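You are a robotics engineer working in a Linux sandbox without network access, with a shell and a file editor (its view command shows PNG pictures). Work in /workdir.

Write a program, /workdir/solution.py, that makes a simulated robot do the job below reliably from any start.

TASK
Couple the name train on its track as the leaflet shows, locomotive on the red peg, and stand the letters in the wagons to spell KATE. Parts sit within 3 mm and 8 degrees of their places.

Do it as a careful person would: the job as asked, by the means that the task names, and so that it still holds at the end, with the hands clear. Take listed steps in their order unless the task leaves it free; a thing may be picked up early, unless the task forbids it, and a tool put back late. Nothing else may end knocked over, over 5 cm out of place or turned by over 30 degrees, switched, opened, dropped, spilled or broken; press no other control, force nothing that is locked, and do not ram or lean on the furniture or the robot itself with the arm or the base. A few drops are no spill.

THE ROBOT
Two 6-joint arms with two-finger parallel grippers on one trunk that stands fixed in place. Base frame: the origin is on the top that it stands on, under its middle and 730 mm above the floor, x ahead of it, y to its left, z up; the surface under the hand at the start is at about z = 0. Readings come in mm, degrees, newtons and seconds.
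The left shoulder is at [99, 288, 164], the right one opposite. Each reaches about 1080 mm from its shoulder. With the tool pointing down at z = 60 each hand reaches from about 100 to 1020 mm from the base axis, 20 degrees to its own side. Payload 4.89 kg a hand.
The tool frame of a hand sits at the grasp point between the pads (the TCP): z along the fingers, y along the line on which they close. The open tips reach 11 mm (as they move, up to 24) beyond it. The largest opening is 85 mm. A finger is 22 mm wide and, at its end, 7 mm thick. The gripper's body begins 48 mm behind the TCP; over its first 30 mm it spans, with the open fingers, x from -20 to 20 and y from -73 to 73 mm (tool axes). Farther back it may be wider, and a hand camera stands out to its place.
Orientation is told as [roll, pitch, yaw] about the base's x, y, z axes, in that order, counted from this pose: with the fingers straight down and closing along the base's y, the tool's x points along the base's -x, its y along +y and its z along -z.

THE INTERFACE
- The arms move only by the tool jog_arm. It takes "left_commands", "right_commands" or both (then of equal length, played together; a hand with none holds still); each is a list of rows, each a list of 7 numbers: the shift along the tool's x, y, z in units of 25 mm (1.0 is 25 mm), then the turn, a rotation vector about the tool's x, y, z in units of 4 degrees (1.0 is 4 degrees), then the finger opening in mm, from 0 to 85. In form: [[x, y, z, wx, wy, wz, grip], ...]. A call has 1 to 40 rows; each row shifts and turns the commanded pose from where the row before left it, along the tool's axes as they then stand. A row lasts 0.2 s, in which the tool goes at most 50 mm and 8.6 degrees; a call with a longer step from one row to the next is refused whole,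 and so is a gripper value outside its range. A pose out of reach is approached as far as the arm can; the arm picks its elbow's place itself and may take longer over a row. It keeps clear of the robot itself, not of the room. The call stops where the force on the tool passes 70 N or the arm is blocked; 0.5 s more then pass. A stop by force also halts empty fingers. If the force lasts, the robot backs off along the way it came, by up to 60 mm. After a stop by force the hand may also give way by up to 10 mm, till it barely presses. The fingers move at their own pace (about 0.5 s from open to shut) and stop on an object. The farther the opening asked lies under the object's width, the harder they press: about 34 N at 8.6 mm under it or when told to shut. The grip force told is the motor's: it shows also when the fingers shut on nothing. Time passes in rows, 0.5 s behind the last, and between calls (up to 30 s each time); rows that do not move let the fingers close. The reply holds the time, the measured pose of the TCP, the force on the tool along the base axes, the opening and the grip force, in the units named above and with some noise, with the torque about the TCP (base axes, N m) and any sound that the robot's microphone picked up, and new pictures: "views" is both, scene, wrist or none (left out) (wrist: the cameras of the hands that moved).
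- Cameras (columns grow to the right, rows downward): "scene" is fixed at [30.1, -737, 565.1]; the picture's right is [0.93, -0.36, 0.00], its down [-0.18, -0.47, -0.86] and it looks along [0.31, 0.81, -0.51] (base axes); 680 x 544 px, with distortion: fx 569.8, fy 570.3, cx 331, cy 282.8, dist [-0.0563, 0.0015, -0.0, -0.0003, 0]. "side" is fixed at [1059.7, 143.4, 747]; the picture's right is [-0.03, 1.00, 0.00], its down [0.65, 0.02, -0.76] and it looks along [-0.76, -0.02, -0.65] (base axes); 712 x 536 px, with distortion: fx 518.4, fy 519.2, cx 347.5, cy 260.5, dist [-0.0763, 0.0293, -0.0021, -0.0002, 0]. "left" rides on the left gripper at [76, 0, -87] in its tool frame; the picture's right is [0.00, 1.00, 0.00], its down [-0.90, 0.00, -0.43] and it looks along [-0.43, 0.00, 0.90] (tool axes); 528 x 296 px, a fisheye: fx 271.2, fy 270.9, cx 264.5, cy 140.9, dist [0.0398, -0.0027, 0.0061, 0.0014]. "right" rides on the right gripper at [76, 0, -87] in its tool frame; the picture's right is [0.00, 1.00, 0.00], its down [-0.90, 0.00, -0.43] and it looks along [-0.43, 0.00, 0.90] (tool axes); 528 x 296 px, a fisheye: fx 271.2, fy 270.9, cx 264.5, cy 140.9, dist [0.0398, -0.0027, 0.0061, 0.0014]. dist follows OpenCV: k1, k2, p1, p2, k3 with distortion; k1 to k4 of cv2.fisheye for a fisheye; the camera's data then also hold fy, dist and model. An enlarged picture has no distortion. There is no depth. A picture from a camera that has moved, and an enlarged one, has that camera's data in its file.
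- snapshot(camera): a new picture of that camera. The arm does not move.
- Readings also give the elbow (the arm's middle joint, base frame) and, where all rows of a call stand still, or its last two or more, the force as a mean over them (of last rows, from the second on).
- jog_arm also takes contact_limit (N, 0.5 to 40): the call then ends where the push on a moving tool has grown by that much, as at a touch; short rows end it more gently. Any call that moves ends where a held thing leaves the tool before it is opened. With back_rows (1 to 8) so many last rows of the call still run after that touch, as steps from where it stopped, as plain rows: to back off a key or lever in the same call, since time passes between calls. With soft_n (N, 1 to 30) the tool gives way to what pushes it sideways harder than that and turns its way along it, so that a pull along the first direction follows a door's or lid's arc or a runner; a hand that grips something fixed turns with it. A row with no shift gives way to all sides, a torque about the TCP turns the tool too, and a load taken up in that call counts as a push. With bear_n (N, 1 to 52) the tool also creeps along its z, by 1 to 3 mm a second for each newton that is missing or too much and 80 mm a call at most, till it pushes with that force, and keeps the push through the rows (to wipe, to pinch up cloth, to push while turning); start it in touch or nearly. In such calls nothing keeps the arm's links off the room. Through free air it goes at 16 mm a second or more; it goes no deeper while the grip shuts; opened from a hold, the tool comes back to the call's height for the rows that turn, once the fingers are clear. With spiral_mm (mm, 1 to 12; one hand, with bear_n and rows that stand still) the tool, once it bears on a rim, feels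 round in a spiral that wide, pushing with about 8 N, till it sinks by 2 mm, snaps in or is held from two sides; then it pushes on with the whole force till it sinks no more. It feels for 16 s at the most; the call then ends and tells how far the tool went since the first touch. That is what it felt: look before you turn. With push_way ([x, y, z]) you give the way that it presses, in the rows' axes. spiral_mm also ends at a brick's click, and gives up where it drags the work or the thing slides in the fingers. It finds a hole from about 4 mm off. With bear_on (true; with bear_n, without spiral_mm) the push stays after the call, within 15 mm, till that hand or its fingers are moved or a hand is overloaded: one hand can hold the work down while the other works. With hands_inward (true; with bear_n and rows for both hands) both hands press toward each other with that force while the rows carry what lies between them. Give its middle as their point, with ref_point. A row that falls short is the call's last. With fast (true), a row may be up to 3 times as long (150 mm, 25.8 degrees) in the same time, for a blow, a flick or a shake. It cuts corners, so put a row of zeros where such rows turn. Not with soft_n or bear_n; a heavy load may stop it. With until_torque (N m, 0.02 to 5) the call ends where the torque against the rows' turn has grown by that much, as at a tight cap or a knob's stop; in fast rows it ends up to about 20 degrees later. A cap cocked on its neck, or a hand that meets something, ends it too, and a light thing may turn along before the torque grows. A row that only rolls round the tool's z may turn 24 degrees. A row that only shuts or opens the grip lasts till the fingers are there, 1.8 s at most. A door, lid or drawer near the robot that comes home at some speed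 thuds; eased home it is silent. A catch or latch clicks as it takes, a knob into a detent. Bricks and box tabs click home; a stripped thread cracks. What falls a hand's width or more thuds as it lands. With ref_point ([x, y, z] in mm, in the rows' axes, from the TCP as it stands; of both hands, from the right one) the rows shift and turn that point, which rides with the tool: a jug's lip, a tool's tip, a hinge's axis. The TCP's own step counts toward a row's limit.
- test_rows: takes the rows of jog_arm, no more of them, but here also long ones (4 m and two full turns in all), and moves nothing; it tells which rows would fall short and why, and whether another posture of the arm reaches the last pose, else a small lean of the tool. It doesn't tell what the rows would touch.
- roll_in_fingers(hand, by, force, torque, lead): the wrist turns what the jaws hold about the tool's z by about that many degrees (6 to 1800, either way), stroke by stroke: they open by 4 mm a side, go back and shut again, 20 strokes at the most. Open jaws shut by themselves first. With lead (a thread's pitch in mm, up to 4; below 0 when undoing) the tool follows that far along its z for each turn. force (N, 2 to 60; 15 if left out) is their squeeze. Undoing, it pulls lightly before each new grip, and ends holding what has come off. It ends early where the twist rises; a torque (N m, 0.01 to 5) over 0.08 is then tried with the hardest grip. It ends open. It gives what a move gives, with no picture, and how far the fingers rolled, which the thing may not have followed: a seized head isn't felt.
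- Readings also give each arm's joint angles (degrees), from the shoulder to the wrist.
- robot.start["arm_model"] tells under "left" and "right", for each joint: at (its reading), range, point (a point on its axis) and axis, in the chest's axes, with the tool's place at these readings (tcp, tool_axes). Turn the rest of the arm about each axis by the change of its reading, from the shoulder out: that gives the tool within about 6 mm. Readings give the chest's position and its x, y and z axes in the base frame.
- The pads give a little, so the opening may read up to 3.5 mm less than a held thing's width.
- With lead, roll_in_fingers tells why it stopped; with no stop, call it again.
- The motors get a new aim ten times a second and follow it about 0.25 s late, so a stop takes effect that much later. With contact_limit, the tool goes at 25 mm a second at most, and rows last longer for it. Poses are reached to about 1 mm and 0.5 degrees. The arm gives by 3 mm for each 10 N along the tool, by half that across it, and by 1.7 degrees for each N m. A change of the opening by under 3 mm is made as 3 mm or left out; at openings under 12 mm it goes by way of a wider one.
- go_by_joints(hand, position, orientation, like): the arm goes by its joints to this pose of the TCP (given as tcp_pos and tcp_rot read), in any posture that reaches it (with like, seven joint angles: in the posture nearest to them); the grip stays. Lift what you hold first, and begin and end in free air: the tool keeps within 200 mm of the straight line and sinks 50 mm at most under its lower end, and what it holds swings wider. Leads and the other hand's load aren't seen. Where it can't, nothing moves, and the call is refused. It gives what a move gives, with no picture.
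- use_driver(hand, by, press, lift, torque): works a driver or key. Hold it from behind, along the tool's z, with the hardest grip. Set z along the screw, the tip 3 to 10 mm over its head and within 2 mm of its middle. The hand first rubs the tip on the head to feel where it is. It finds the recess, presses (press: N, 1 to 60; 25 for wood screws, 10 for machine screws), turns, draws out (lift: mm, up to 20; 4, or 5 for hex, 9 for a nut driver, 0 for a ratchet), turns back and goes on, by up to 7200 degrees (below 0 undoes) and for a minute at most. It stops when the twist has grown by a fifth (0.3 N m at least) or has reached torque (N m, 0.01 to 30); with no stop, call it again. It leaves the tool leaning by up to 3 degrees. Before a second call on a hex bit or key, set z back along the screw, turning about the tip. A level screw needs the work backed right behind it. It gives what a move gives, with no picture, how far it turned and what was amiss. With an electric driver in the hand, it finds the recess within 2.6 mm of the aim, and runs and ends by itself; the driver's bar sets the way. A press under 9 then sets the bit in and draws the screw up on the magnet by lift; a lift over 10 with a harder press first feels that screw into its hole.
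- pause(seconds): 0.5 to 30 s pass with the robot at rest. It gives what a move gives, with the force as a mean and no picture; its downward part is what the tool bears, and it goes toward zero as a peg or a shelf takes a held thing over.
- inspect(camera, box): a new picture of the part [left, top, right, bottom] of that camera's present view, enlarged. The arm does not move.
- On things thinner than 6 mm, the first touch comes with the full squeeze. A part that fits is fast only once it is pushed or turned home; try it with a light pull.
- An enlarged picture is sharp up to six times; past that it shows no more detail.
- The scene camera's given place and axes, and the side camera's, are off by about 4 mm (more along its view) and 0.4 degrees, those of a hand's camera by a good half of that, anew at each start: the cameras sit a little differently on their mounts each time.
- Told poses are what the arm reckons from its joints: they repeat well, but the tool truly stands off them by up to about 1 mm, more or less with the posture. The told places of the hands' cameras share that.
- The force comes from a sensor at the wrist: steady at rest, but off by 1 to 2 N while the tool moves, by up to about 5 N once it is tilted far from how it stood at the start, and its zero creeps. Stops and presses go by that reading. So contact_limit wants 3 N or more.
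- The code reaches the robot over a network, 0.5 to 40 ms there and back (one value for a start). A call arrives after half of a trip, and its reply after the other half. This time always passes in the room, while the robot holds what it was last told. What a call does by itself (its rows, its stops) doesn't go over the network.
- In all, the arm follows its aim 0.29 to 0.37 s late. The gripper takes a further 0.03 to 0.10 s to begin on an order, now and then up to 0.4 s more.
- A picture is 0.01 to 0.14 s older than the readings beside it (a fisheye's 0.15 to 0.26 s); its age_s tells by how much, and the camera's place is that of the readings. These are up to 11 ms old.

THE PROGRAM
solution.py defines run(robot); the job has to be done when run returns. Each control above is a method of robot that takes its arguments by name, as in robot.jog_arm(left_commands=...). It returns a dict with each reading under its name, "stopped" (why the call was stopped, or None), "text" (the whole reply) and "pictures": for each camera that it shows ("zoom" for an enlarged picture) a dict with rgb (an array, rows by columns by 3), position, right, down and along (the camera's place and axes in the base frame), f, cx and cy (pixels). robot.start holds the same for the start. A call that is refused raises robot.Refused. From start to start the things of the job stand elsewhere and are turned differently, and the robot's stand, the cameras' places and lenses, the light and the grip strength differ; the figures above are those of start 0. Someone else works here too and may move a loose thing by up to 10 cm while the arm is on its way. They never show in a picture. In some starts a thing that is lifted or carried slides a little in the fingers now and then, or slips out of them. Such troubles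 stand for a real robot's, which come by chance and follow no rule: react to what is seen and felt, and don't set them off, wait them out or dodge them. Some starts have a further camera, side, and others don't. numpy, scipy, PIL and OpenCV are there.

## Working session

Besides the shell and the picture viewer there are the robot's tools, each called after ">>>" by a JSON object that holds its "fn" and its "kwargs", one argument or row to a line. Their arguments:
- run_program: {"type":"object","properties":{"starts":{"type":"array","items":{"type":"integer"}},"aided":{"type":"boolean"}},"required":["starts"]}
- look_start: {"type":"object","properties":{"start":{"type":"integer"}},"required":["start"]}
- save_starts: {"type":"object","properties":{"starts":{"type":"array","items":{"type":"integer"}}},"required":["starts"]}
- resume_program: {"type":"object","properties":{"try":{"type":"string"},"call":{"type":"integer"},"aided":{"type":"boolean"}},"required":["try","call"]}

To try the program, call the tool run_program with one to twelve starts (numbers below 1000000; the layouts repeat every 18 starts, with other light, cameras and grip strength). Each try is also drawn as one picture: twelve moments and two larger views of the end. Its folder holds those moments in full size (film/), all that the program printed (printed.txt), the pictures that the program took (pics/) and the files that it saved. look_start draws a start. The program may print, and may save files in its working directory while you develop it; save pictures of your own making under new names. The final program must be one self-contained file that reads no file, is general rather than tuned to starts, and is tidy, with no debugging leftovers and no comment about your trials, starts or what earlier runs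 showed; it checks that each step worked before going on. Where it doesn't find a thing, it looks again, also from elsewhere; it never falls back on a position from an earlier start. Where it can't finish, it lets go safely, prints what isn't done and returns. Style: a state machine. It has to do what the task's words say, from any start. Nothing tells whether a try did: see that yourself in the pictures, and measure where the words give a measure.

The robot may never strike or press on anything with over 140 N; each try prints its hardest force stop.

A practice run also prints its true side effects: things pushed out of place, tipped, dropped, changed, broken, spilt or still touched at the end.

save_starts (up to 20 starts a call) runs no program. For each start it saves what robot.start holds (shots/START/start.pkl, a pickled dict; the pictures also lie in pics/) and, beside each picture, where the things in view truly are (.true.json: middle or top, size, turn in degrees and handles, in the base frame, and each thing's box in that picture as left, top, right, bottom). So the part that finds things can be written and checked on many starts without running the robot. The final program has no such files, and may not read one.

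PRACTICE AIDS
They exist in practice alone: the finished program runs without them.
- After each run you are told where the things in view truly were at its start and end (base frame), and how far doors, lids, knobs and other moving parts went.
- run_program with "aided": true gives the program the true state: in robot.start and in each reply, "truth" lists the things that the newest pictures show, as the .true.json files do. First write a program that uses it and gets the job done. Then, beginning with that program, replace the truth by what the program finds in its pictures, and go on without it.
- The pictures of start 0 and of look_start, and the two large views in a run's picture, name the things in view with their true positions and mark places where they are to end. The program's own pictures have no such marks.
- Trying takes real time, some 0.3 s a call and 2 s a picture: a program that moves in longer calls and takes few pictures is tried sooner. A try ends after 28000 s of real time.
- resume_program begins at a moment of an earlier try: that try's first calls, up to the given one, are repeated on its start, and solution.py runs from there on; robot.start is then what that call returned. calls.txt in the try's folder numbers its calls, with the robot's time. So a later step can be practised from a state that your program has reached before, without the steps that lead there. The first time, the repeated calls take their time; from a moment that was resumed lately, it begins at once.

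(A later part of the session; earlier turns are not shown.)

```bash
cd /workdir && cat src/d_arm.py
```

```text
# -------------------------------------------------------------------------------------- arms

DOWN = np.diag([-1.0, 1.0, -1.0])
WIDE_OPEN = 85.0
LONGEST_ROW = (46.0, 8.2)


def finger_reach(width):
    """How far the finger tips stand beyond the TCP at this opening."""
    return np.sqrt(57.15 ** 2 - (width / 2 - 5) ** 2) - 32.3


def hand_body(width):
    """The gripper in its tool frame, for what it hides from its own camera."""
    inner, tip = width / 2, finger_reach(width)
    solids = [Solid(None, box((-38, 38), (-45, 45), (-150, -75))), Solid(None, box((-20, 20), (-35, 35), (-75, -48)))]
    for side in (-1, 1):
        joint = box((-15, 15), (inner + 2, inner + 28), (tip - 34,))
        pieces = (box((-11.5, 11.5), (inner, inner + 8), (tip - 39, tip + 0.7)),
                  np.vstack([box((-8, 8), (inner + 7, inner + 15), (tip - 4,)), joint]),
                  np.vstack([box((-20, 20), (5, 73), (-70,)), joint]))
        solids += [Solid(None, piece * (1, side, 1)) for piece in pieces]
    return Body(solids)


@functools.cache
def finger_balls(width):
    """Balls that fill the two fingers, in the tool frame."""
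    inner, tip = width / 2, finger_reach(width)
    finger = np.vstack([beads((-8, inner + 3.5, tip - back), (8, inner + 3.5, tip - back), 3.5, 4) for back in (3.3, 10, 18, 28)]
                       + [beads((-3, inner + 10, tip - back), (3, inner + 10, tip - back), radius, 2)
                          for back, radius in ((10, 5), (20, 7))]
                       + [beads((0, inner + 14, tip - 36), (0, inner / 3 + 38, -52), 16, 3)])
    return np.vstack([finger, finger * (1, -1, 1, 1)])


PALM_BALLS = np.vstack([beads((0, -45, -66), (0, 45, -66), 22, 5), beads((0, 0, -102), (0, 0, -135), 42, 2),
                        beads((-40, -8, -92), (-40, 8, -92), 18, 2), beads((-40, 0, -110), (60, 0, -110), 20, 2),
                        beads((83, -8, -99), (83, 8, -99), 21, 2)])


@dataclass
class Posture:
    """An arm at one tool pose: the balls that fill its fixed end, its forearm and its wrist."""
    root: np.ndarray
    forearm: np.ndarray
    wrist: np.ndarray
    stretch: float


@dataclass
class Screen:
    """Balls that stand in the way of sight."""
    balls: np.ndarray

    def hides(self, points, eye):
        offsets = self.balls[:, :3] - eye
        along = unit(points - eye) @ offsets.T
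        return (((offsets ** 2).sum(1) - along ** 2 < self.balls[:, 3] ** 2) & (along > 0)).any(1)


class Linkage:
    """The geometry of one arm, in the elbow-up posture that it starts in."""

    def __init__(self, start, side):
        model = start['arm_model'][side]
        foot, shoulder, _, elbow, bend, twist, _ = np.array(model['point']) + start['chest position']
        inward = unit(shoulder - foot)
        wrist = np.array(model['point'][6]) + start['chest position']
        tcp = np.array(model['tcp']) + start['chest position']
        self.sign = 1 if side == 'left' else -1
        self.foot = foot
        self.shoulder_offset = (shoulder - foot) @ inward
        self.wrist_offset = (twist - foot) @ inward
        self.upper = np.linalg.norm(np.cross(elbow - shoulder, inward))
        self.lower = np.linalg.norm(np.cross(bend - elbow, inward))
        self.knuckle = (wrist - twist) @ unit(model['axis'][5]) * self.sign
        self.tool = (tcp - twist) @ np.array(model['tool_axes'][2])

    def axes(self, wrist, pointing):
        """The arm's forward and inward directions and the axis of its fifth joint."""
        x, y = (wrist - self.foot)[:2]
        heading = np.arctan2(y, x) + self.sign * np.arcsin(min(1, self.wrist_offset / np.hypot(x, y)))
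        forward = np.array([np.cos(heading), np.sin(heading), 0])
        right = np.array([forward[1], -forward[0], 0])
        return forward, self.sign * right, unit(np.cross(right, pointing))

    def coordinates(self, tool):
        """A tool pose as the wrist's bearing, radius and height, the pointing direction and the spin."""
        wrist = tool[:3, 3] - self.tool * tool[:3, 2]
        fifth = self.axes(wrist, tool[:3, 2])[2]
        x, y = (wrist - self.foot)[:2]
        spin = np.arctan2(-fifth @ tool[:3, 1], -fifth @ tool[:3, 0])
        return np.r_[np.arctan2(y, x), np.hypot(x, y), wrist[2], tool[:3, 2], spin]

    def tool_pose(self, coordinates):
        bearing, radius, height, *pointing, spin = coordinates
        pointing = unit(pointing)
        wrist = np.r_[self.foot[:2] + radius * np.array([np.cos(bearing), np.sin(bearing)]), height]
        fifth = self.axes(wrist, pointing)[2]
        x = np.sin(spin) * np.cross(pointing, fifth) - np.cos(spin) * fifth
        return pose(wrist + self.tool * pointing, np.c_[x, np.cross(pointing, x), pointing])

    def posture(self, tool):
        """The Posture for a tool pose, or None where the joints do not reach it."""
        pointing = tool[:3, 2]
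        wrist = tool[:3, 3] - self.tool * pointing
        forward, inward, fifth = self.axes(wrist, pointing)
        twist = wrist - self.knuckle * fifth
        bend = twist - self.wrist_offset * inward
        out, up = (bend - self.foot) @ forward, bend[2] - self.foot[2]
        span = np.hypot(out, up)
        if (not 140 < span < self.upper + self.lower - 14 or (wrist - self.foot) @ forward < 60
                or abs(pointing @ inward) > 0.93 or fifth @ tool[:3, 0] > np.cos(np.radians(9))):
            return None
        rise = np.arctan2(up, out) + np.arccos((self.upper ** 2 + span ** 2 - self.lower ** 2) / (2 * self.upper * span))
        elbow = self.foot + self.upper * (np.cos(rise) * forward + np.sin(rise) * Z)
        side = self.shoulder_offset * inward
        root = [beads(self.foot * (1, 1, 0.1), self.foot * (1, 1, 0.4), 72, 2), beads(self.foot * (1, 1, 0.7), self.foot * (1, 1, 1.1), 62, 2),
                beads(self.foot + side / 2, self.foot + side, 64, 2), beads(self.foot + side, elbow + side, 54, 9)]
        forearm = [beads(elbow + side, elbow, 60, 3), beads(elbow, bend, 42, 10)]
        wrists = [beads(bend - 15 * inward, twist, 42, 4), beads(twist - 15 * fifth, wrist, 42, 3),
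                  beads(wrist - 15 * pointing, wrist + 80 * pointing, 42, 3)]
        return Posture(np.vstack(root), np.vstack(forearm), np.vstack(wrists), span / (self.upper + self.lower))

    def effort(self, start, end):
        """About how many rows the way from start to end takes."""
        change = np.abs(self.coordinates(end) - self.coordinates(start))
        return max(gap(start, end)[0] / LONGEST_ROW[0], np.degrees(change[[0, 3, 4, 5, 6]].sum()) / LONGEST_ROW[1])

    def route(self, start, end):
        """Tool poses from start to end that swing round the arm's foot and keep the last joint in range."""
        stations = np.linspace(self.coordinates(start), self.coordinates(end), int(4 * self.effort(start, end)) + 2)
        poses = [start, *map(self.tool_pose, stations[1:-1]), end]
        poses = [p for a, b in zip(poses, poses[1:]) for p in line(a, b)]
        kept = [start]
        for here, following in zip(poses, poses[1:]):
            if not within(kept[-1], following, *LONGEST_ROW):
                kept.append(here)
        return kept[1:] + [end]


def carried(p, balls):
    return np.c_[apply(p, balls[:, :3]), balls[:, 3]]


def room_between(a, b):
    return (cdist(a[:, :3], b[:, :3]) - a[:, 3:] - b[:, 3]).min()


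def line(start, end, step=35.0):
    """Poses along the straight way from start to end, at most step mm and 8 degrees apart."""
    twist = to_twist(inverse(start) @ end)
    count = int(max(np.linalg.norm(twist[:3]) / step, np.linalg.norm(twist[3:]) / 8)) + 1
    return [start @ from_twist(twist * (i + 1) / count) for i in range(count)]


def backed(tool, distance):
    return shifted(tool, -distance * tool[:3, 2])


class Mishap(Exception):
    """A step did not go as planned."""


class Hand:
    """One arm with its gripper and its camera; load is the thing it holds, at hold in the tool's frame."""

    def __init__(self, robot, side):
        self.robot, self.side = robot, side
        self.linkage = Linkage(robot.start, side)
        self.load = self.hold = None
        self.opening, self.offset = WIDE_OPEN, np.zeros(3)
        self.read(robot.start)
        self.aim = self.tool
        self.lens = robot.start['pictures'][side]
        axes = Rotation.from_matrix(np.array([self.lens[name] for name in ('right', 'down', 'along')]).T).as_matrix()
        self.mount = inverse(self.tool) @ pose(self.lens['position'], axes)
        self.rest = pose((125, 150 * self.linkage.sign, 650), turn(Z, -50 * self.linkage.sign) @ DOWN)
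        self.halfway = pose((310, 60 * self.linkage.sign, 240), DOWN)
        self.balls_at_rest = self.balls(self.rest)

    def read(self, reply):
        rotation = Rotation.from_euler('xyz', reply[self.side + '_tcp_rot'], degrees=True).as_matrix()
        self.tool = pose(reply[self.side + '_tcp_pos'] + self.offset, rotation @ DOWN)
        self.time = reply['time_s']
        self.width = float(np.clip(reply[self.side + '_gripper_width'], 0, WIDE_OPEN))
        if self.load:
            self.load.pose = self.tool @ self.hold

    def rows(self, path):
        twists = [to_twist(inverse(a) @ b) for a, b in zip([self.aim, *path], path)]
        return {self.side + '_commands': [[*map(float, twist / np.repeat([25, 4], 3)), float(self.opening)] for twist in twists]}

    def reaches(self, path):
        """Whether the robot says that it can follow this path."""
        try:
            reply = self.robot.test_rows(**self.rows([path[i] for i in np.unique(np.linspace(0, len(path) - 1, 40).astype(int))]))
        except self.robot.Refused:
            return False
        return 'fall short' not in reply['text']

    def follow(self, path, **options):
        """Moves the tool along the path and lets it settle; tells whether it got to the end."""
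        path = [*path, path[-1], path[-1]]
        for first in range(0, len(path), 40):
            stretch = path[first:first + 40]
            reply = self.robot.jog_arm(**self.rows(stretch), **options)
            self.read(reply)
            self.aim = stretch[-1] if within(stretch[-1], self.tool, 0.9, 0.5) and not reply['stopped'] else self.tool
            if reply['stopped'] or not within(stretch[-1], self.tool, 5, 3):
                return False
        return True

    def feel_to(self, goal, step, force=8.0):
        """Goes straight to the goal unless it touches something; tells how far short it ended."""
        self.follow(line(self.aim, goal, step), contact_limit=force)
        return np.linalg.norm(self.tool[:3, 3] - goal[:3, 3])

    def grip(self, opening):
        self.opening = opening
        self.read(self.robot.jog_arm(**self.rows([self.aim])))

    def take(self, thing, hold):
        self.load, self.hold, thing.pose = thing, hold, self.tool @ hold

    def balls(self, tool):
        posture = self.linkage.posture(tool)
        balls = [carried(tool, np.vstack([finger_balls(round(self.width)), PALM_BALLS]))]
        return np.vstack(balls + ([posture.root, posture.forearm, posture.wrist] if posture else []))

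    def aiming_at(self, target, direction, distance, over):
        """The tool pose from which the camera looks this way at the target; over turns the hand about."""
        right = unit(np.cross(Z, direction)) * (1 if over else -1)
        camera = pose(target - distance * direction, np.c_[right, np.cross(direction, right), direction])
        return camera @ pose(rotation=turn(X, -9)) @ inverse(self.mount)

    def view(self, target, radius, blockers):
        """An enlarged picture of what lies within this radius of the target."""
        local = apply(inverse(self.tool @ self.mount), target)
        size = np.array(self.lens['rgb'].shape[1::-1])
        half = int(np.clip(self.lens['f'] * np.arctan2(radius, np.linalg.norm(local)), 44, size[1] // 2))
        middle = (self.lens['cx'], self.lens['cy']) + self.lens['f'] * np.radians(angle_between(local, Z)) * unit(local[:2])
        middle = np.clip(middle.round(), half, size - half)
        reply = self.robot.inspect(camera=self.side, box=[int(v) for v in (*(middle - half), *(middle + half))])
        own = Thing('hand', self.tool, hand_body(self.width))
        return View(reply['pictures']['zoom'], self.tool @ self.mount, [own, *blockers])

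    def calibrate(self, track, looks):
        """Corrects the camera's mount so that these (camera pose, track as seen) agree; returns the track's pose.

        The arm's readings get an offset by which the red peg stays where it is known, so both arms agree on it.
        """
        def misfits(values):
            twist, place = values[:6], nudged(track.pose, values[6:], track.landmark)
            rows = [twist / np.repeat([2.5, 0.3], 3), np.r_[place[2, 3] / 0.6, place[:2, 2] / 0.002]]
            for camera, seen in looks:
                corrected = camera @ from_twist(twist) @ inverse(camera) @ seen.pose
                scale = np.linalg.cholesky(seen.spread + ARM_ERROR / 2)
                rows.append(np.linalg.solve(scale, offset_of(corrected, place, track.landmark)))
            return np.concatenate(rows)

        values = least_squares(misfits, np.zeros(12), loss='soft_l1', f_scale=2.0).x
        self.mount = self.mount @ from_twist(values[:6])
        found = nudged(track.pose, values[6:], track.landmark)
        shift = np.r_[track.landmark[:2], track.shape.landmark[2]] - apply(found, track.shape.landmark)
        self.offset, self.aim, self.tool = self.offset + shift, shifted(self.aim, shift), shifted(self.tool, shift)
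        return shifted(found, shift)


@dataclass(eq=False)
class Grasp:
    """A way to hold a part: the tool's pose in the part's frame, the width held, and how ill it is liked."""
    tool: np.ndarray
    width: float
    opening: float
    cost: float


def grasps_of(kind):
    """Grasps by the sides from above, and by the ends, at a slant, for a part that has to be turned."""
    def add(rotation, tip, width, cost):
        tool = pose(tip - finger_reach(width) * rotation[:, 2], rotation)
        grasps.extend(Grasp(tool, width, min(width + play, WIDE_OPEN), cost + extra) for play, extra in ((22, 0), (11, 1)))

    grasps = []
    width, x, z, pitches, liked = {'wagon': (26, 0, 20, (0, -15, 15, -28, 28), 0),
                                   'locomotive': (23.2, -7, 21.5, (0, -15, -28), 0)}.get(kind, (8, 0, 20, (0, -15, 15, -28, 28), 180))
    for pitch, flip in itertools.product(pitches, (0, 180)):
        tip = np.array([x, 0, z + 9 * abs(np.sin(np.radians(pitch)))])
        add(turn(Y, pitch) @ turn(Z, flip) @ DOWN, tip, width, abs(pitch) / 12 + (flip != liked) * (3 if kind in HITCH else 1))
    ends = {'wagon': [(46, (0, 0, 20), -6.5, (45, 58)), (73.9, (-1, 0, 12), 5, (135, 145))],
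            'locomotive': [(64.2, (-0.2, 0, 30), 2, (48, 38, 58)), (65.2, (0.3, 0, 36), 10, (135, 145))],
            'K': [(34, (0, 0, 43), -3, (45, 55))], 'A': [(21, (0, 0, 33), -3, (45, 55))],
            'T': [(34, (0, 0, 42), -3, (45, 55))], 'E': [(30, (0, 0, 42), -3, (45, 55))]}[kind]
    for width, centre, depth, rolls in ends:
        for (rank, roll), side, flip in itertools.product(enumerate(rolls), (-1, 1), (-90, 90)):
            rotation = turn(X, roll * side) @ turn(Z, flip) @ DOWN
            add(rotation, centre + depth * rotation[:, 2], width, 5 + rank / 2)
    return grasps


GRASPS = {kind: grasps_of(kind) for kind in (*HITCH, *WORD)}
```

```bash
cd /workdir && cat src/e_cell.py; cat dev/t.sh dev/m.sh dev/rep.py dev/o_plan.py; ls runs
```

```text
# ------------------------------------------------------------------------------------- train

STEPS = ['locomotive'] + ['wagon'] * len(WORD) + list(WORD)
TRACK_SLACK = [1.5, 1.5, 0.7, 0.15, 0.1, 0.25]
PLAY = [2.5, 0.7, 0.3, 0.4, 0.3, 1.2]


class Train:
    """The track and the parts that are in their places on it, by the number of their step."""

    def __init__(self, track):
        self.track, self.anchor, self.parts = track, track.pose, {}

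    @staticmethod
    def step_before(step):
        """The step whose part the one of this step is joined to; below zero for the track."""
        return step - (len(WORD) if STEPS[step] in WORD else 1)

    def is_ready_for(self, step):
        return step not in self.parts and (step == 0 or self.step_before(step) in self.parts)

    def goal(self, step):
        """Where the part of a step belongs: on the track with its ring on the last peg, or in its wagon's slot."""
        support = self.parts.get(self.step_before(step))
        if STEPS[step] in WORD:
            return support.pose @ pose(SLOT_FLOOR * Z)
        ring = np.array([TRACK_PEG + 2 * sum(HITCH[kind] for kind in STEPS[:step]), 0, GROOVE_FLOOR])
        if support:
            peg_at = apply(inverse(self.track.pose) @ support.pose, HITCH[support.kind] * X)
            ring[:2] = np.clip(ring[0], peg_at[0] - 0.3, peg_at[0] + 0.3), peg_at[1] / 2
        return self.track.pose @ pose(ring + HITCH[STEPS[step]] * X)

    def is_home(self, step, part):
        return within(self.goal(step), part.pose, 2.0, 5)

    def move_to(self, where):
        """Takes the track, with all that is on it, to be at this pose."""
        change = where @ inverse(self.track.pose)
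        for thing in (self.track, *self.parts.values()):
            thing.pose = change @ thing.pose

    def sight(self, view, step):
        """Measures the track and what the part of this step is joined to; tells whether they are as known."""
        axes, before = self.anchor[:3, :3], self.step_before(step)
        seen = view.fit(self.track, spread_of(TRACK_SLACK, axes), self.anchor)
        found = seen.merit > GOOD_ENOUGH
        if found:
            self.move_to(seen.pose)
        if before in self.parts:
            support = self.parts[before]
            seen = view.fit(support, spread_of(PLAY, axes), self.goal(before))
            if seen.merit > GOOD_ENOUGH:
                # The track's long edges do not tell where along it the camera is, but a vehicle does.
                self.move_to(shifted(self.track.pose, axes[:, 0] * (axes[:, 0] @ (seen.middle - support.middle))))
                support.pose = seen.pose
            found = seen.merit > GOOD_ENOUGH or found and seen.shown < 0.3
        return found

    def shows_home(self, view, step, part):
        """Whether the picture shows this part in the place of this step."""
        view.blockers.append(part)
        self.sight(view, step)
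        seen = view.fit(part, spread_of([1.5, 1.5, 1.5, 2, 2, 2]), self.goal(step))
        if seen.merit > GOOD_ENOUGH:
            part.pose = seen.pose
        return seen.merit > GOOD_ENOUGH and self.is_home(step, part)

    def take_out(self, step):
        """Strikes a part from the train, with all that is joined to it; returns these parts."""
        joined = [later for later in self.parts if self.step_before(later) == step]
        return [self.parts.pop(step)] + [part for later in joined for part in self.take_out(later)]


# --------------------------------------------------------------------------------- workplace

TRAVEL_HEIGHT = 92.0
ALL_ROUND = np.arange(0, 360, 30)
FIRST_VIEWS = [(445, 0), (215, 0), (215, 210), (445, 210), (445, 420), (215, 420),
               (445, -210), (215, -210), (215, -420), (445, -420)]
FURTHER_VIEWS = list(itertools.product((100, 330, 570), range(-525, 526, 210)))
SPOTS = list(itertools.product(range(180, 560, 30), range(-420, 421, 30)))


class Workplace:
    """What is known of the table, and how the hands get about on it without touching anything."""

    def __init__(self, robot):
        self.hands = [Hand(robot, side) for side in ('left', 'right')]
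        self.leaflet = self.train = None
        self.loose = []
        self.clutter = {}
        self.used_eyes = []

    @property
    def fixtures(self):
        train = [self.train.track, *self.train.parts.values()] if self.train else []
        return train + ([self.leaflet] if self.leaflet else [])

    @property
    def time(self):
        return max(hand.time for hand in self.hands)

    @property
    def loads(self):
        return [hand.load for hand in self.hands if hand.load]

    def other(self, hand):
        return self.hands[hand is self.hands[0]]

    def room(self, hand, tool, opening, load=(), absent=None, handled=None):
        """How much more room than it needs the arm has at this pose, with the other arm at rest.

        load holds the balls of what is carried, in the tool's frame. The absent thing counts as gone,
        and the fingers may touch the handled one.
        """
        posture = hand.linkage.posture(tool)
        if posture is None:
            return -np.inf
        fingers, palm = carried(tool, np.vstack([finger_balls(round(opening)), *load])), carried(tool, PALM_BALLS)
        gripper, arm = np.vstack([fingers, palm]), np.vstack([palm, posture.wrist, posture.forearm])
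        rooms = [room_between(gripper, posture.root) - 22, room_between(posture.wrist, posture.root) - 30,
                 room_between(np.vstack([fingers, arm]), self.other(hand).balls_at_rest) - 25,
                 room_between(gripper, posture.forearm), (arm[:, 2] - arm[:, 3]).min() - BOARD_HEIGHT - 10]
        for thing in self.fixtures + self.loose:
            if thing is not absent:
                rooms.append(thing.room_to(arm) - (9 if thing is self.leaflet else 6))
                if thing is not handled:
                    rooms.append(thing.room_to(fingers) - (5 if thing is self.leaflet else 1))
        return min(rooms)

    def ways(self, hand, start, goal, opening, load=(), absent=None):
        """Clear paths that rise from start, cross above the parts and come down on the goal, the lowest first."""
        def raised(tool, height):
            balls = carried(tool, np.vstack([finger_balls(round(opening)), PALM_BALLS, *load]))
            return shifted(tool, max(0.0, height - (balls[:, 2] - balls[:, 3]).min()) * Z)

        def is_clear(path, least, load):
            return all(self.room(hand, tool, opening, load, absent) >= least for tool in path)

        if hand.linkage.posture(goal) is None:
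            return
        leaving, arriving = (min(0.0, self.room(hand, tool, opening, (), absent) - 1) for tool in (start, goal))
        for extra, detour in ((8, False), (50, False), (130, False), (8, True), (220, False), (50, True), (320, False)):
            up, over = raised(start, TRAVEL_HEIGHT + extra), raised(goal, TRAVEL_HEIGHT + extra)
            stations = [up, hand.halfway, over] if detour else [up, over]
            cross = [tool for a, b in zip(stations, stations[1:]) for tool in hand.linkage.route(a, b)]
            rise, sink = line(start, up), line(over, goal)
            if (all(raised(tool, TRAVEL_HEIGHT)[2, 3] == tool[2, 3] for tool in cross)
                    and is_clear(cross, min(leaving, arriving), load) and is_clear(rise, leaving, ()) and is_clear(sink, arriving, ())):
                yield rise + [up] + cross + [over] + sink

    def travel(self, hand, goal):
        """Takes the hand to the goal; tells whether there was a way."""
        other = self.other(hand)
        if goal is not hand.rest:
            self.park(other)
        load = [carried(inverse(hand.tool), hand.load.balls)] if hand.load else []
        for path in itertools.islice(self.ways(hand, hand.aim, goal, max(hand.width, hand.opening), load), 4):
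            apart = min(room_between(hand.balls(tool), other.balls(other.tool)) for tool in path[::-2])
            if apart > 10 and hand.reaches(path):
                if not hand.follow(path):
                    raise Mishap('the arm was stopped on its way')
                return True
        return False

    def park(self, hand):
        if not within(hand.tool, hand.rest, 10, 10) and not self.travel(hand, hand.rest):
            raise Mishap(f'the {hand.side} arm finds no way to its rest')

    def view(self, hand, target, radius):
        postures = filter(None, (each.linkage.posture(each.tool) for each in self.hands))
        return hand.view(target, radius, [Screen(posture.root) for posture in postures] + self.fixtures + self.loads)

    def look(self, target, radius, distance, slant, bearings=ALL_ROUND, hands=None):
        """Goes to see the target from one of these bearings, by choice from a new place; returns a View or None."""
        def hand_effort(hand):
            at_rest = within(hand.tool, hand.rest, 10, 10)
            return np.linalg.norm(target - hand.linkage.foot) + 250 * at_rest + 1000 * bool(hand.load)

        def tool_effort(tool):
            used = sum(np.linalg.norm(eye - (tool @ hand.mount)[:3, 3]) < 50 for eye in self.used_eyes)
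            return hand.linkage.effort(hand.aim, tool) + angle_between(tool[:3, 2], -Z) / 4 + 50 * used

        for hand in hands or sorted(self.hands, key=hand_effort):
            directions = [turn(Z, bearing) @ turn(Y, slant) @ -Z for bearing in bearings]
            tools = [hand.aiming_at(target, direction, distance, over) for direction in directions for over in (False, True)]
            tools = (tool for tool in sorted(tools, key=tool_effort) if self.sees(hand, tool, target))
            for tool in itertools.islice(tools, 5):
                if self.travel(hand, tool):
                    if not hand.load and hand.opening < WIDE_OPEN:
                        hand.grip(WIDE_OPEN)
                    self.used_eyes.append((hand.tool @ hand.mount)[:3, 3])
                    return self.view(hand, target, radius)
        return None

    def sees(self, hand, tool, target):
        """Whether the hand has room at this pose, and a free sight of the target from there."""
        if self.room(hand, tool, WIDE_OPEN) < 12:
            return False
        sight = beads((tool @ hand.mount)[:3, 3], target, 10, 20)
        arms = np.vstack([hand.linkage.posture(tool).root, self.other(hand).balls_at_rest])
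        return room_between(sight, arms) > 0 and not (self.leaflet and self.leaflet.room_to(sight) < 0)

    def overlook(self, place, slant):
        """Takes note of all that lies round this place on the table; returns the View or None."""
        view = self.look(np.r_[place, 20.0], 175, 450, slant)
        if view:
            self.take_note(view)
            self.clutter.update(view.clutter(SPOTS, 48))
        return view

    def take_note(self, view, sought=None):
        """Brings the list of loose things up to date with a picture, in which the sought one ought to show."""
        shown = [thing for thing in self.loose if thing is sought or view.shows(thing.corners).mean() > 0.9]
        self.loose = [thing for thing in self.loose if thing not in shown]
        again = [view.find(thing, [thing.pose], 8, LOOSE / 4, 1) for thing in shown]
        found = [thing for kind in (*HITCH, *LETTER_PAINTS) for thing in view.discover(kind)]
        for thing in sorted(found + again, key=lambda thing: -thing.merit):
            rivals = [old for old in self.loose if coincide(old, thing) or old.kind == thing.kind != 'wagon']
            if thing.merit > 0.7 * GOOD_ENOUGH and self.is_loose(thing) and all(old.merit < thing.merit for old in rivals):
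                self.loose = [old for old in self.loose if old not in rivals] + [thing]

    def is_loose(self, thing):
        parts = self.train.parts.values() if self.train else []
        return not any(coincide(thing, part) for part in (*parts, *self.loads))

    def free_spots(self, near):
        """Places on the table that looked bare and have room round them, the best first."""
        spots = [spot for spot, clutter in self.clutter.items() if clutter < 0.03
                 and all(thing.room_to(np.array([[*spot, 25, 35]])) > 30 for thing in self.fixtures + self.loose)]
        return sorted(spots, key=lambda spot: np.linalg.norm(spot - near[:2]) + 1e4 * self.clutter[spot])


def coincide(a, b):
    """Whether two sightings are so near that they cannot be two things."""
    return np.linalg.norm(a.middle - b.middle) < (30 if (a.kind in HITCH) == (b.kind in HITCH) else 12)


# ---------------------------------------------------------------------------------- planning

HOVER = 55.0


@dataclass
class Plan:
    """How a part is moved: to its place in the train, or first to the pose called stop."""
    hand: Hand
    grasp: Grasp
    stop: np.ndarray = None


class Planner:
    """Chooses the hand and the grasp for a part; tried lists (where the part lay, hand, grasp) of earlier plans."""

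    def __init__(self, place, part, tried):
        self.place, self.part = place, part
        self.tried = [(hand, grasp) for middle, hand, grasp in tried if np.linalg.norm(middle - part.middle) < 15]

    def plan(self, goal):
        """A way to the goal, else to a stop from which it can be reached; with no goal, to any free spot."""
        picks = self.picks(self.part.pose, self.part)
        direct = [] if goal is None else self.direct(picks, goal)
        plans = itertools.chain(direct, itertools.islice(self.indirect(picks, goal), 16))
        return next((plan for plan in plans if self.can_do(plan, goal if plan.stop is None else plan.stop)), None)

    def picks(self, where, handled=None):
        """The hands and grasps that have room at the part in this pose, with what speaks against each."""
        picks = []
        for hand, grasp in itertools.product(self.place.hands, GRASPS[self.part.kind]):
            room = self.room_at(hand, grasp, where, grasp.opening, handled)
            if room >= 0:
                cost = grasp.cost + 3 * self.tried.count((hand, grasp)) + 2 * max(0, 1 - room / 8)
                picks.append((cost + self.strain(hand, where @ grasp.tool), hand, grasp))
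        return sorted(picks, key=lambda pick: pick[0])

    def room_at(self, hand, grasp, where, opening, handled=None):
        """The least room that the hand has in coming to the part in this pose and closing on it."""
        tool = where @ grasp.tool
        tips, bottom = carried(tool, finger_balls(grasp.width)), apply(where, self.part.shape.corners)[:, 2].min()
        if angle_between(tool[:3, 2], -Z) > 64 or (tips[:, 2] - tips[:, 3]).min() < bottom + 0.5:
            return -np.inf
        room = np.inf
        for back, width in ((0, grasp.width), (0, opening), (HOVER / 2, opening), (HOVER, opening)):
            if room >= 0:
                room = min(room, self.place.room(hand, backed(tool, back), width, (), None if handled else self.part, handled))
        return room

    @staticmethod
    def strain(hand, tool):
        return 6 * max(0, hand.linkage.posture(tool).stretch - 0.6) + max(0, angle_between(tool[:3, 2], -Z) - 25) / 20

    def fits(self, hand, grasp, where):
        """Whether the hand has room to put the part down at this pose and to let go."""
        return self.room_at(hand, grasp, where, grasp.width + 10) >= 0

    def direct(self, picks, goal):
        picks = [(cost + self.strain(hand, goal @ grasp.tool), hand, grasp) for cost, hand, grasp in picks if self.fits(hand, grasp, goal)]
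        return [Plan(hand, grasp) for _, hand, grasp in sorted(picks, key=lambda pick: pick[0])[:12]]

    def indirect(self, picks, goal=None):
        """Plans that stand the part on a free spot: upright if it can be, else on its side."""
        part, shape = self.part, self.part.shape
        spots = self.place.free_spots(part.middle if goal is None else (part.middle + goal[:3, 3]) / 2)[:12]
        for up in shape.rests[:1 if part.tilt < 135 else 3]:
            level = swing(part.pose[:3, :3] @ up, Z) @ part.pose[:3, :3]
            for spot, yaw in itertools.product(spots, (0, 45, -45, 90, -90, 135, -135, 180)):
                rotation = turn(Z, yaw) @ level
                stop = pose(np.r_[spot, 0] - rotation @ shape.middle, rotation)
                stop[2, 3] -= apply(stop, shape.corners)[:, 2].min()
                plans = [Plan(hand, grasp, stop) for _, hand, grasp in picks[:10] if self.fits(hand, grasp, stop)]
                if plans and (goal is None or up[2] < 0.9 or self.direct(self.picks(stop), goal)):
                    yield from plans[:2]

    def can_do(self, plan, where):
        """Whether there are ways to the part and on from there, and the arm reaches all along them."""
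        hand, grasp, part = plan.hand, plan.grasp, self.part
        at_part, at_end = part.pose @ grasp.tool, where @ grasp.tool
        above, load = backed(at_part, HOVER), [carried(inverse(at_part), part.balls)]
        there = next(self.place.ways(hand, hand.aim, above, grasp.opening), None)
        onward = there and next(self.place.ways(hand, at_part, at_end, grasp.width, load, part), None)
        if not onward:
            return False
        self.place.park(self.place.other(hand))
        return hand.reaches(there + line(above, at_part) + onward)
#!/bin/sh
# t.sh run t0 t1 [exclude-regex]
awk -v a=$2 -v b=$3 '{t=substr($1,2)+0} t>=a && t<=b' /workdir/runs/$1/trace.txt | grep -v "${4:-seen }" | cut -c1-${W:-135}
#!/bin/sh
# m.sh run cols size n n n -> dev/a.png
r=$1; c=$2; z=$3; shift 3
python3 - "$r" "$c" "$z" "$@" <<'PY'
import sys, cv2, numpy as np
r,c,z=sys.argv[1],int(sys.argv[2]),int(sys.argv[3]); ims=[]
for n in sys.argv[4:]:
    rr=r
    if ':' in n: s,n=n.split(':'); rr=r.split('_')[0]+'_start'+s
    im=cv2.resize(cv2.imread(f'/workdir/runs/{rr}/v{int(n):03d}.jpg'),(z,z),interpolation=cv2.INTER_AREA); cv2.putText(im,n,(5,20),0,0.7,(0,255,0),2); ims.append(im)
while len(ims)%c: ims.append(ims[0]*0)
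cv2.imwrite('/workdir/dev/a.png',np.vstack([np.hstack(ims[i:i+c]) for i in range(0,len(ims),c)]))
PY
import sys; sys.path.insert(0,'dev')
from common import *
g=load('a_geometry.py','b_parts.py','c_vision.py','d_arm.py','e_cell.py','f_job.py'); globals().update(g)
np.set_printoptions(suppress=True,linewidth=200)
def rec(run,n): return pickle.load(open(f'runs/{run}/v{n:03d}.pkl','rb'))
def view_of(d,blockers=None):
    pic=dict(rgb=cv2.imdecode(d['png'],1),f=d['f'],cx=d['cx'],cy=d['cy'])
    B=[Thing(k,p,hand_body(d['width']) if k=='hand' else None) for k,p in d['blockers']]
    v=View(pic,d['camera'],B if blockers is None else B[:1]+blockers); v.rgb=pic['rgb']; return v
import sys; sys.path.insert(0,'dev')
from common import *
g=load('a_geometry.py','b_parts.py','c_vision.py','d_arm.py','e_cell.py','f_job.py'); globals().update(g)
np.set_printoptions(suppress=True,linewidth=200)
KIND={v:k for k,v in NAMES.items()}
class Fake:
    class Refused(Exception): pass
    def __init__(s,n): s.start=pickle.load(open(f'shots/{n}/start.pkl','rb'))
    def test_rows(s,**k): return dict(text='every row is in reach')
def thing_of(t,way=0):
    k=KIND[t['name']]; R=turn(Z,t['yaw'])
    if t['tilt']>60: R=R@turn(X,t['tilt']*(1 if way%2 else -1))
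    elif t['tilt']>2: R=R@turn(turn(Z,90*way)@X,t['tilt'])
    th=Thing(k,pose(np.array(t['centre'])-R@SHAPES[k].middle,R)); th.merit=0.7
    if k in HITCH and t['tilt']>2: th.pose[2,3]-=th.corners[:,2].min()
    return th
def setup(s,way=0):
    job=Job(Fake(s)); P=job.place
    for h in P.hands: h.tool=h.aim=h.rest.copy()
    for t in truth(s):
        if t['name'] not in KIND: continue
        th=thing_of(t,way)
        if th.kind=='track': th.pose[2,3]=0; P.train=Train(th)
        elif th.kind=='leaflet': P.leaflet=th
        else: P.loose.append(th)
    P.clutter={s:0.0 for s in SPOTS}
    return job
if __name__=='__main__':
  for s in map(int,sys.argv[1:]):
    job=setup(s,s); P=job.place; out=[]; t0=time.time()
    for step in range(9):
        job.step=step
        if not job.candidates(): out.append(STEPS[step]+' missing'); continue
        job.part=min(job.candidates(),key=job.awkwardness)
        for rep in range(3):
            n=len(Planner(P,job.part,[]).picks(job.part.pose,job.part)); st=job.make_plan()
            if st!=job.pick: out.append(f'FAIL{step} {job.part.middle.round()} picks {n}'); break
            G=job.plan.grasp
            out.append(f"{STEPS[step][0]}:{job.plan.hand.side[0]}{G.cost:.1f}({n})"+('' if job.plan.stop is None else f'>{job.plan.stop[:2,3].round()}'))
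            if job.plan.stop is None: break
            job.part.pose=job.plan.stop
        job.part.pose=job.train.goal(step); job.accept()
    print(s,f'{time.time()-t0:.0f}s',*out)
002_start0
003_start1
004_start15
005_start15
006_start0
006_start12
006_start13
006_start14
006_start3
006_start4
006_start5
006_start7
006_start9
007_start15
008_start0
008_start1
008_start15
008_start3
009_start20
009_start22
009_start23
009_start24
009_start25
009_start26
009_start27
009_start28
009_start29
009_start30
009_start31
009_start32
```

```bash
cd /workdir && cat runs/009_start23/printed.txt | head -30; dev/t.sh 009_start23 60 260 | head -90
```

```text
[148] recover step 0: the part is not seen in the fingers
[175] recover step 0: the part is not seen in the fingers
[191] set_down step 0: the part is not seen in the fingers
[195] recover step 0: the hand finds no way to a free spot
[198] set_down step 0: the hand finds no way to a free spot
[247] recover step 0: the part is not seen in the fingers
[274] recover step 0: the part is not seen in the fingers
[290] set_down step 0: the part is not seen in the fingers
[296] recover step 0: the hand finds no way to a free spot
[299] set_down step 0: the hand finds no way to a free spot
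[347] recover step 0: the part is not seen in the fingers
[374] recover step 0: the part is not seen in the fingers
[390] set_down step 0: the part is not seen in the fingers
[395] recover step 0: the hand finds no way to a free spot
[398] set_down step 0: the hand finds no way to a free spot
[448] recover step 0: the part is not seen in the fingers
[475] recover step 0: the part is not seen in the fingers
[492] set_down step 0: the part is not seen in the fingers
[498] recover step 0: the hand finds no way to a free spot
[501] set_down step 0: the hand finds no way to a free spot
[553] recover step 0: the part is not seen in the fingers
[581] recover step 0: the part is not seen in the fingers
[597] set_down step 0: the part is not seen in the fingers
[602] recover step 0: the hand finds no way to a free spot
[605] set_down step 0: the hand finds no way to a free spot
[659] recover step 0: the part is not seen in the fingers
dev abort
end t=675 calls=350 views=58 real=2447 cpu=53 tries=[1, 6] placed=0 rss=175
[62]   travel right [ 154. -211.  363.] tilt 2 True
[62]   view 9
[62]     find K s0.57 sh1.00 d [-1.02 -2.48 -0.23 -0.72  0.47  0.43]
[68]   travel right [ 214. -359.  363.] tilt 2 True
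[68]   view 10
[68]     find L s0.71 sh1.00 d [-3.82  0.03  0.54 -2.61  1.02  3.46]
[68]     find K s0.57 sh1.00 d [-1.93  5.29 -0.95  2.27  0.21 -0.13]
[73]   travel right [ 414. -368.  363.] tilt 2 True
[73]   view 11
[73]     find E s0.55 sh1.00 d [-1.74  2.45  0.    1.8  -0.81  0.47]
[73]     find L s0.68 sh1.00 d [ 0.8   0.16  0.39 -0.56  0.18  0.41]
[73]     find T s0.72 sh1.00 d [ 0.9  -0.07  0.26  0.71 -0.24 -0.47]
[73]     find K s0.71 sh1.00 d [ 0.76 -2.76  1.5  -2.42 -0.31 -0.79]
[73] CALIBRATE step None call 41 
[79]   travel right [438.  23. 109.] tilt 40 True
[79]   view 12
[79]     find track s0.84 sh0.34 d [-0.37  1.82  1.83  0.25  0.02  0.01]
[83]   travel right [346.  63. 148.] tilt 8 True
[83]   view 13
[83]     find track s0.87 sh0.43 d [-2.14  1.77 -1.4   0.33  0.26  0.01]
[87]   travel right [342.  58. 148.] tilt 8 True
[87]   view 14
[87]     find track s0.89 sh0.35 d [-0.98  0.84 -1.12  0.16  0.08 -0.07]
[92]   travel right [347.  50. 148.] tilt 8 True
[92]   view 15
[92]     find track s0.87 sh0.32 d [ 0.76  2.82 -0.28 -0.02 -0.12 -0.04]
[92]   mount right 4 [ 0.75  1.49  0.69 -0.02 -0.03 -0.07] [-2.8 -0.7  0. ] track [337.8 -83.3  17.2] yaw -94.4 tilt 0.1
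[96]   travel right [ 125. -150.  650.] tilt 0 True
[102]   travel left [356.  59. 147.] tilt 8 True
[102]   view 16
[102]     find track s0.89 sh0.36 d [ 0.75  6.94  2.47  0.25  0.09 -0.05]
[105]   travel left [351.  64. 147.] tilt 8 True
[105]   view 17
[105]     find track s0.62 sh0.40 d [-0.19  5.92  2.04  0.17  0.15 -0.12]
[111]   travel left [341.  53. 147.] tilt 8 True
[111]   view 18
[111]     find track s0.83 sh0.35 d [-1.77 -2.03  2.53  0.05 -0.27 -0.17]
[116]   travel left [351.  49. 147.] tilt 8 True
[116]   view 19
[116]     find track s0.85 sh0.32 d [ 3.78  1.59  3.31 -0.02 -0.33 -0.02]
[116]   mount left 4 [-2.65  0.8   3.27 -0.13 -0.04  0.02] [-2.7  0.3 -0.2] track [337.5 -83.3  17.2] yaw -94.5 tilt 0.0
[116] CHOOSE step None call 67 
[116] EXAMINE step 0 call 67 locomotive [487.7 447.5  20.2] yaw -168.0 tilt 96.8
[120]   travel left [545. 411. 191.] tilt 19 True
[120]   view 20
[120]     find locomotive s0.66 sh1.00 d [-2.79 -3.18  2.45  0.14  0.02 -0.55]
[120] MAKE_PLAN step 0 call 70 locomotive [489.9 450.1  16.6] yaw -167.9 tilt 96.9
[120] PICK step 0 call 71 left w64.2 o85.0 cost 5.0 z [ 0.   -0.74 -0.67] x [-0.    0.67 -0.74] stop None
[126]   travel left [477. 504.  63.] tilt 49 True
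[126]   view 21
[126]     find locomotive s0.66 sh1.00 d [0.13 1.18 0.07 0.47 0.17 0.21]
[126]     fit locomotive s0.59 sh1.00 d [ 0.14  0.25 -0.13  0.15  0.13  0.13]
[128]   feel left to [480.4 489.3  50.6] off [-0.1  0.2 -0.4] F [-1.4, 0.0, 0.0]
[132]   feel left to [486.  463.4  27.8] off [-0.4  0.2 -0.1] F [-1.3, 0.2, -0.3]
[134]   grip 0 -> 64.4 F [-0.7, 0.3, 0.2]
[136]   feel left to [486.  463.4  41.8] off [-0.3  0.3 -0.2] F [-0.8, 0.1, -1.0]
[136] PUT_IN_PLACE step 0 call 78 
[148]   travel left [359.  34.  91.] tilt 48 True
[148]   view 22
[148]     fit locomotive s0.00 sh0.00 d [0. 0. 0. 0. 0. 0.]
[148]     find locomotive s0.00 sh0.00 d [-0.19 -0.76 -0.56 -0.29 -0.26  0.62]
[152]   feel left to [358.7  34.8 121.6] off [-0.5 -0.8 -0.3] F [-0.8, 1.6, -1.0]
[153] INSPECT step 0 call 85 
[159]   travel left [125. 150. 650.] tilt 0 True
[164]   travel right [342.  51. 148.] tilt 8 True
[164]   view 23
[164]     fit track s0.85 sh0.33 d [ 0.02  0.17  0.01  0.02 -0.01  0.06]
[164] CHOOSE step 0 call 90 
[164] RESUME step 0 call 90 
[164] PUT_IN_PLACE step 0 call 90 
[169]   travel right [ 125. -150.  650.] tilt 0 True
[175]   travel left [359.  34.  91.] tilt 48 True
[175]   view 24
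[175]     fit locomotive s0.00 sh0.00 d [ 0.  0.  0.  0.  0. -0.]
[175]     find locomotive s0.00 sh0.00 d [-0.16 -0.58 -0.59  0.04 -0.27  0.46]
[179]   feel left to [358.7  33.6 121.3] off [-0.2  0.5  0. ] F [-1.0, 1.5, -0.9]
[180] INSPECT step 0 call 98 
[186]   travel left [125. 150. 650.] tilt 0 True
[191]   travel right [341.  59. 148.] tilt 8 True
[191]   view 25
[191]     fit track s0.91 sh0.32 d [ 0.14  0.27  0.03  0.03 -0.02  0.07]
[191] CHOOSE step 0 call 103 
[191] RESUME step 0 call 103 
[195]   travel right [ 125. -150.  650.] tilt 0 True
[195]   unreachable left [170. 143.  78.] left hand would fall short: row 18 (row 18: the arm would meet the robot's body; short by 18.
[195]   unreachable left [170. 143.  78.] left hand would fall short: row 20 (row 20: the arm would meet the robot's body; short by 16.
[195]   unreachable left [170. 143.  78.] left hand would fall short: row 22 (row 22: the arm would meet the robot's body; short by 18.
[195]   unreachable left [170. 143.  78.] left hand would fall short: row 25 (row 25: the arm would meet the robot's body; short by 18.
[195]   travel left [170. 143.  78.] tilt 48 False
[195] RECOVER step 0 call 109 the hand finds no way to a free spot
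```

```bash
cd /workdir && dev/m.sh 009_start23 3 440 19 20 21 22 23 24
```

```text
(no output)
```

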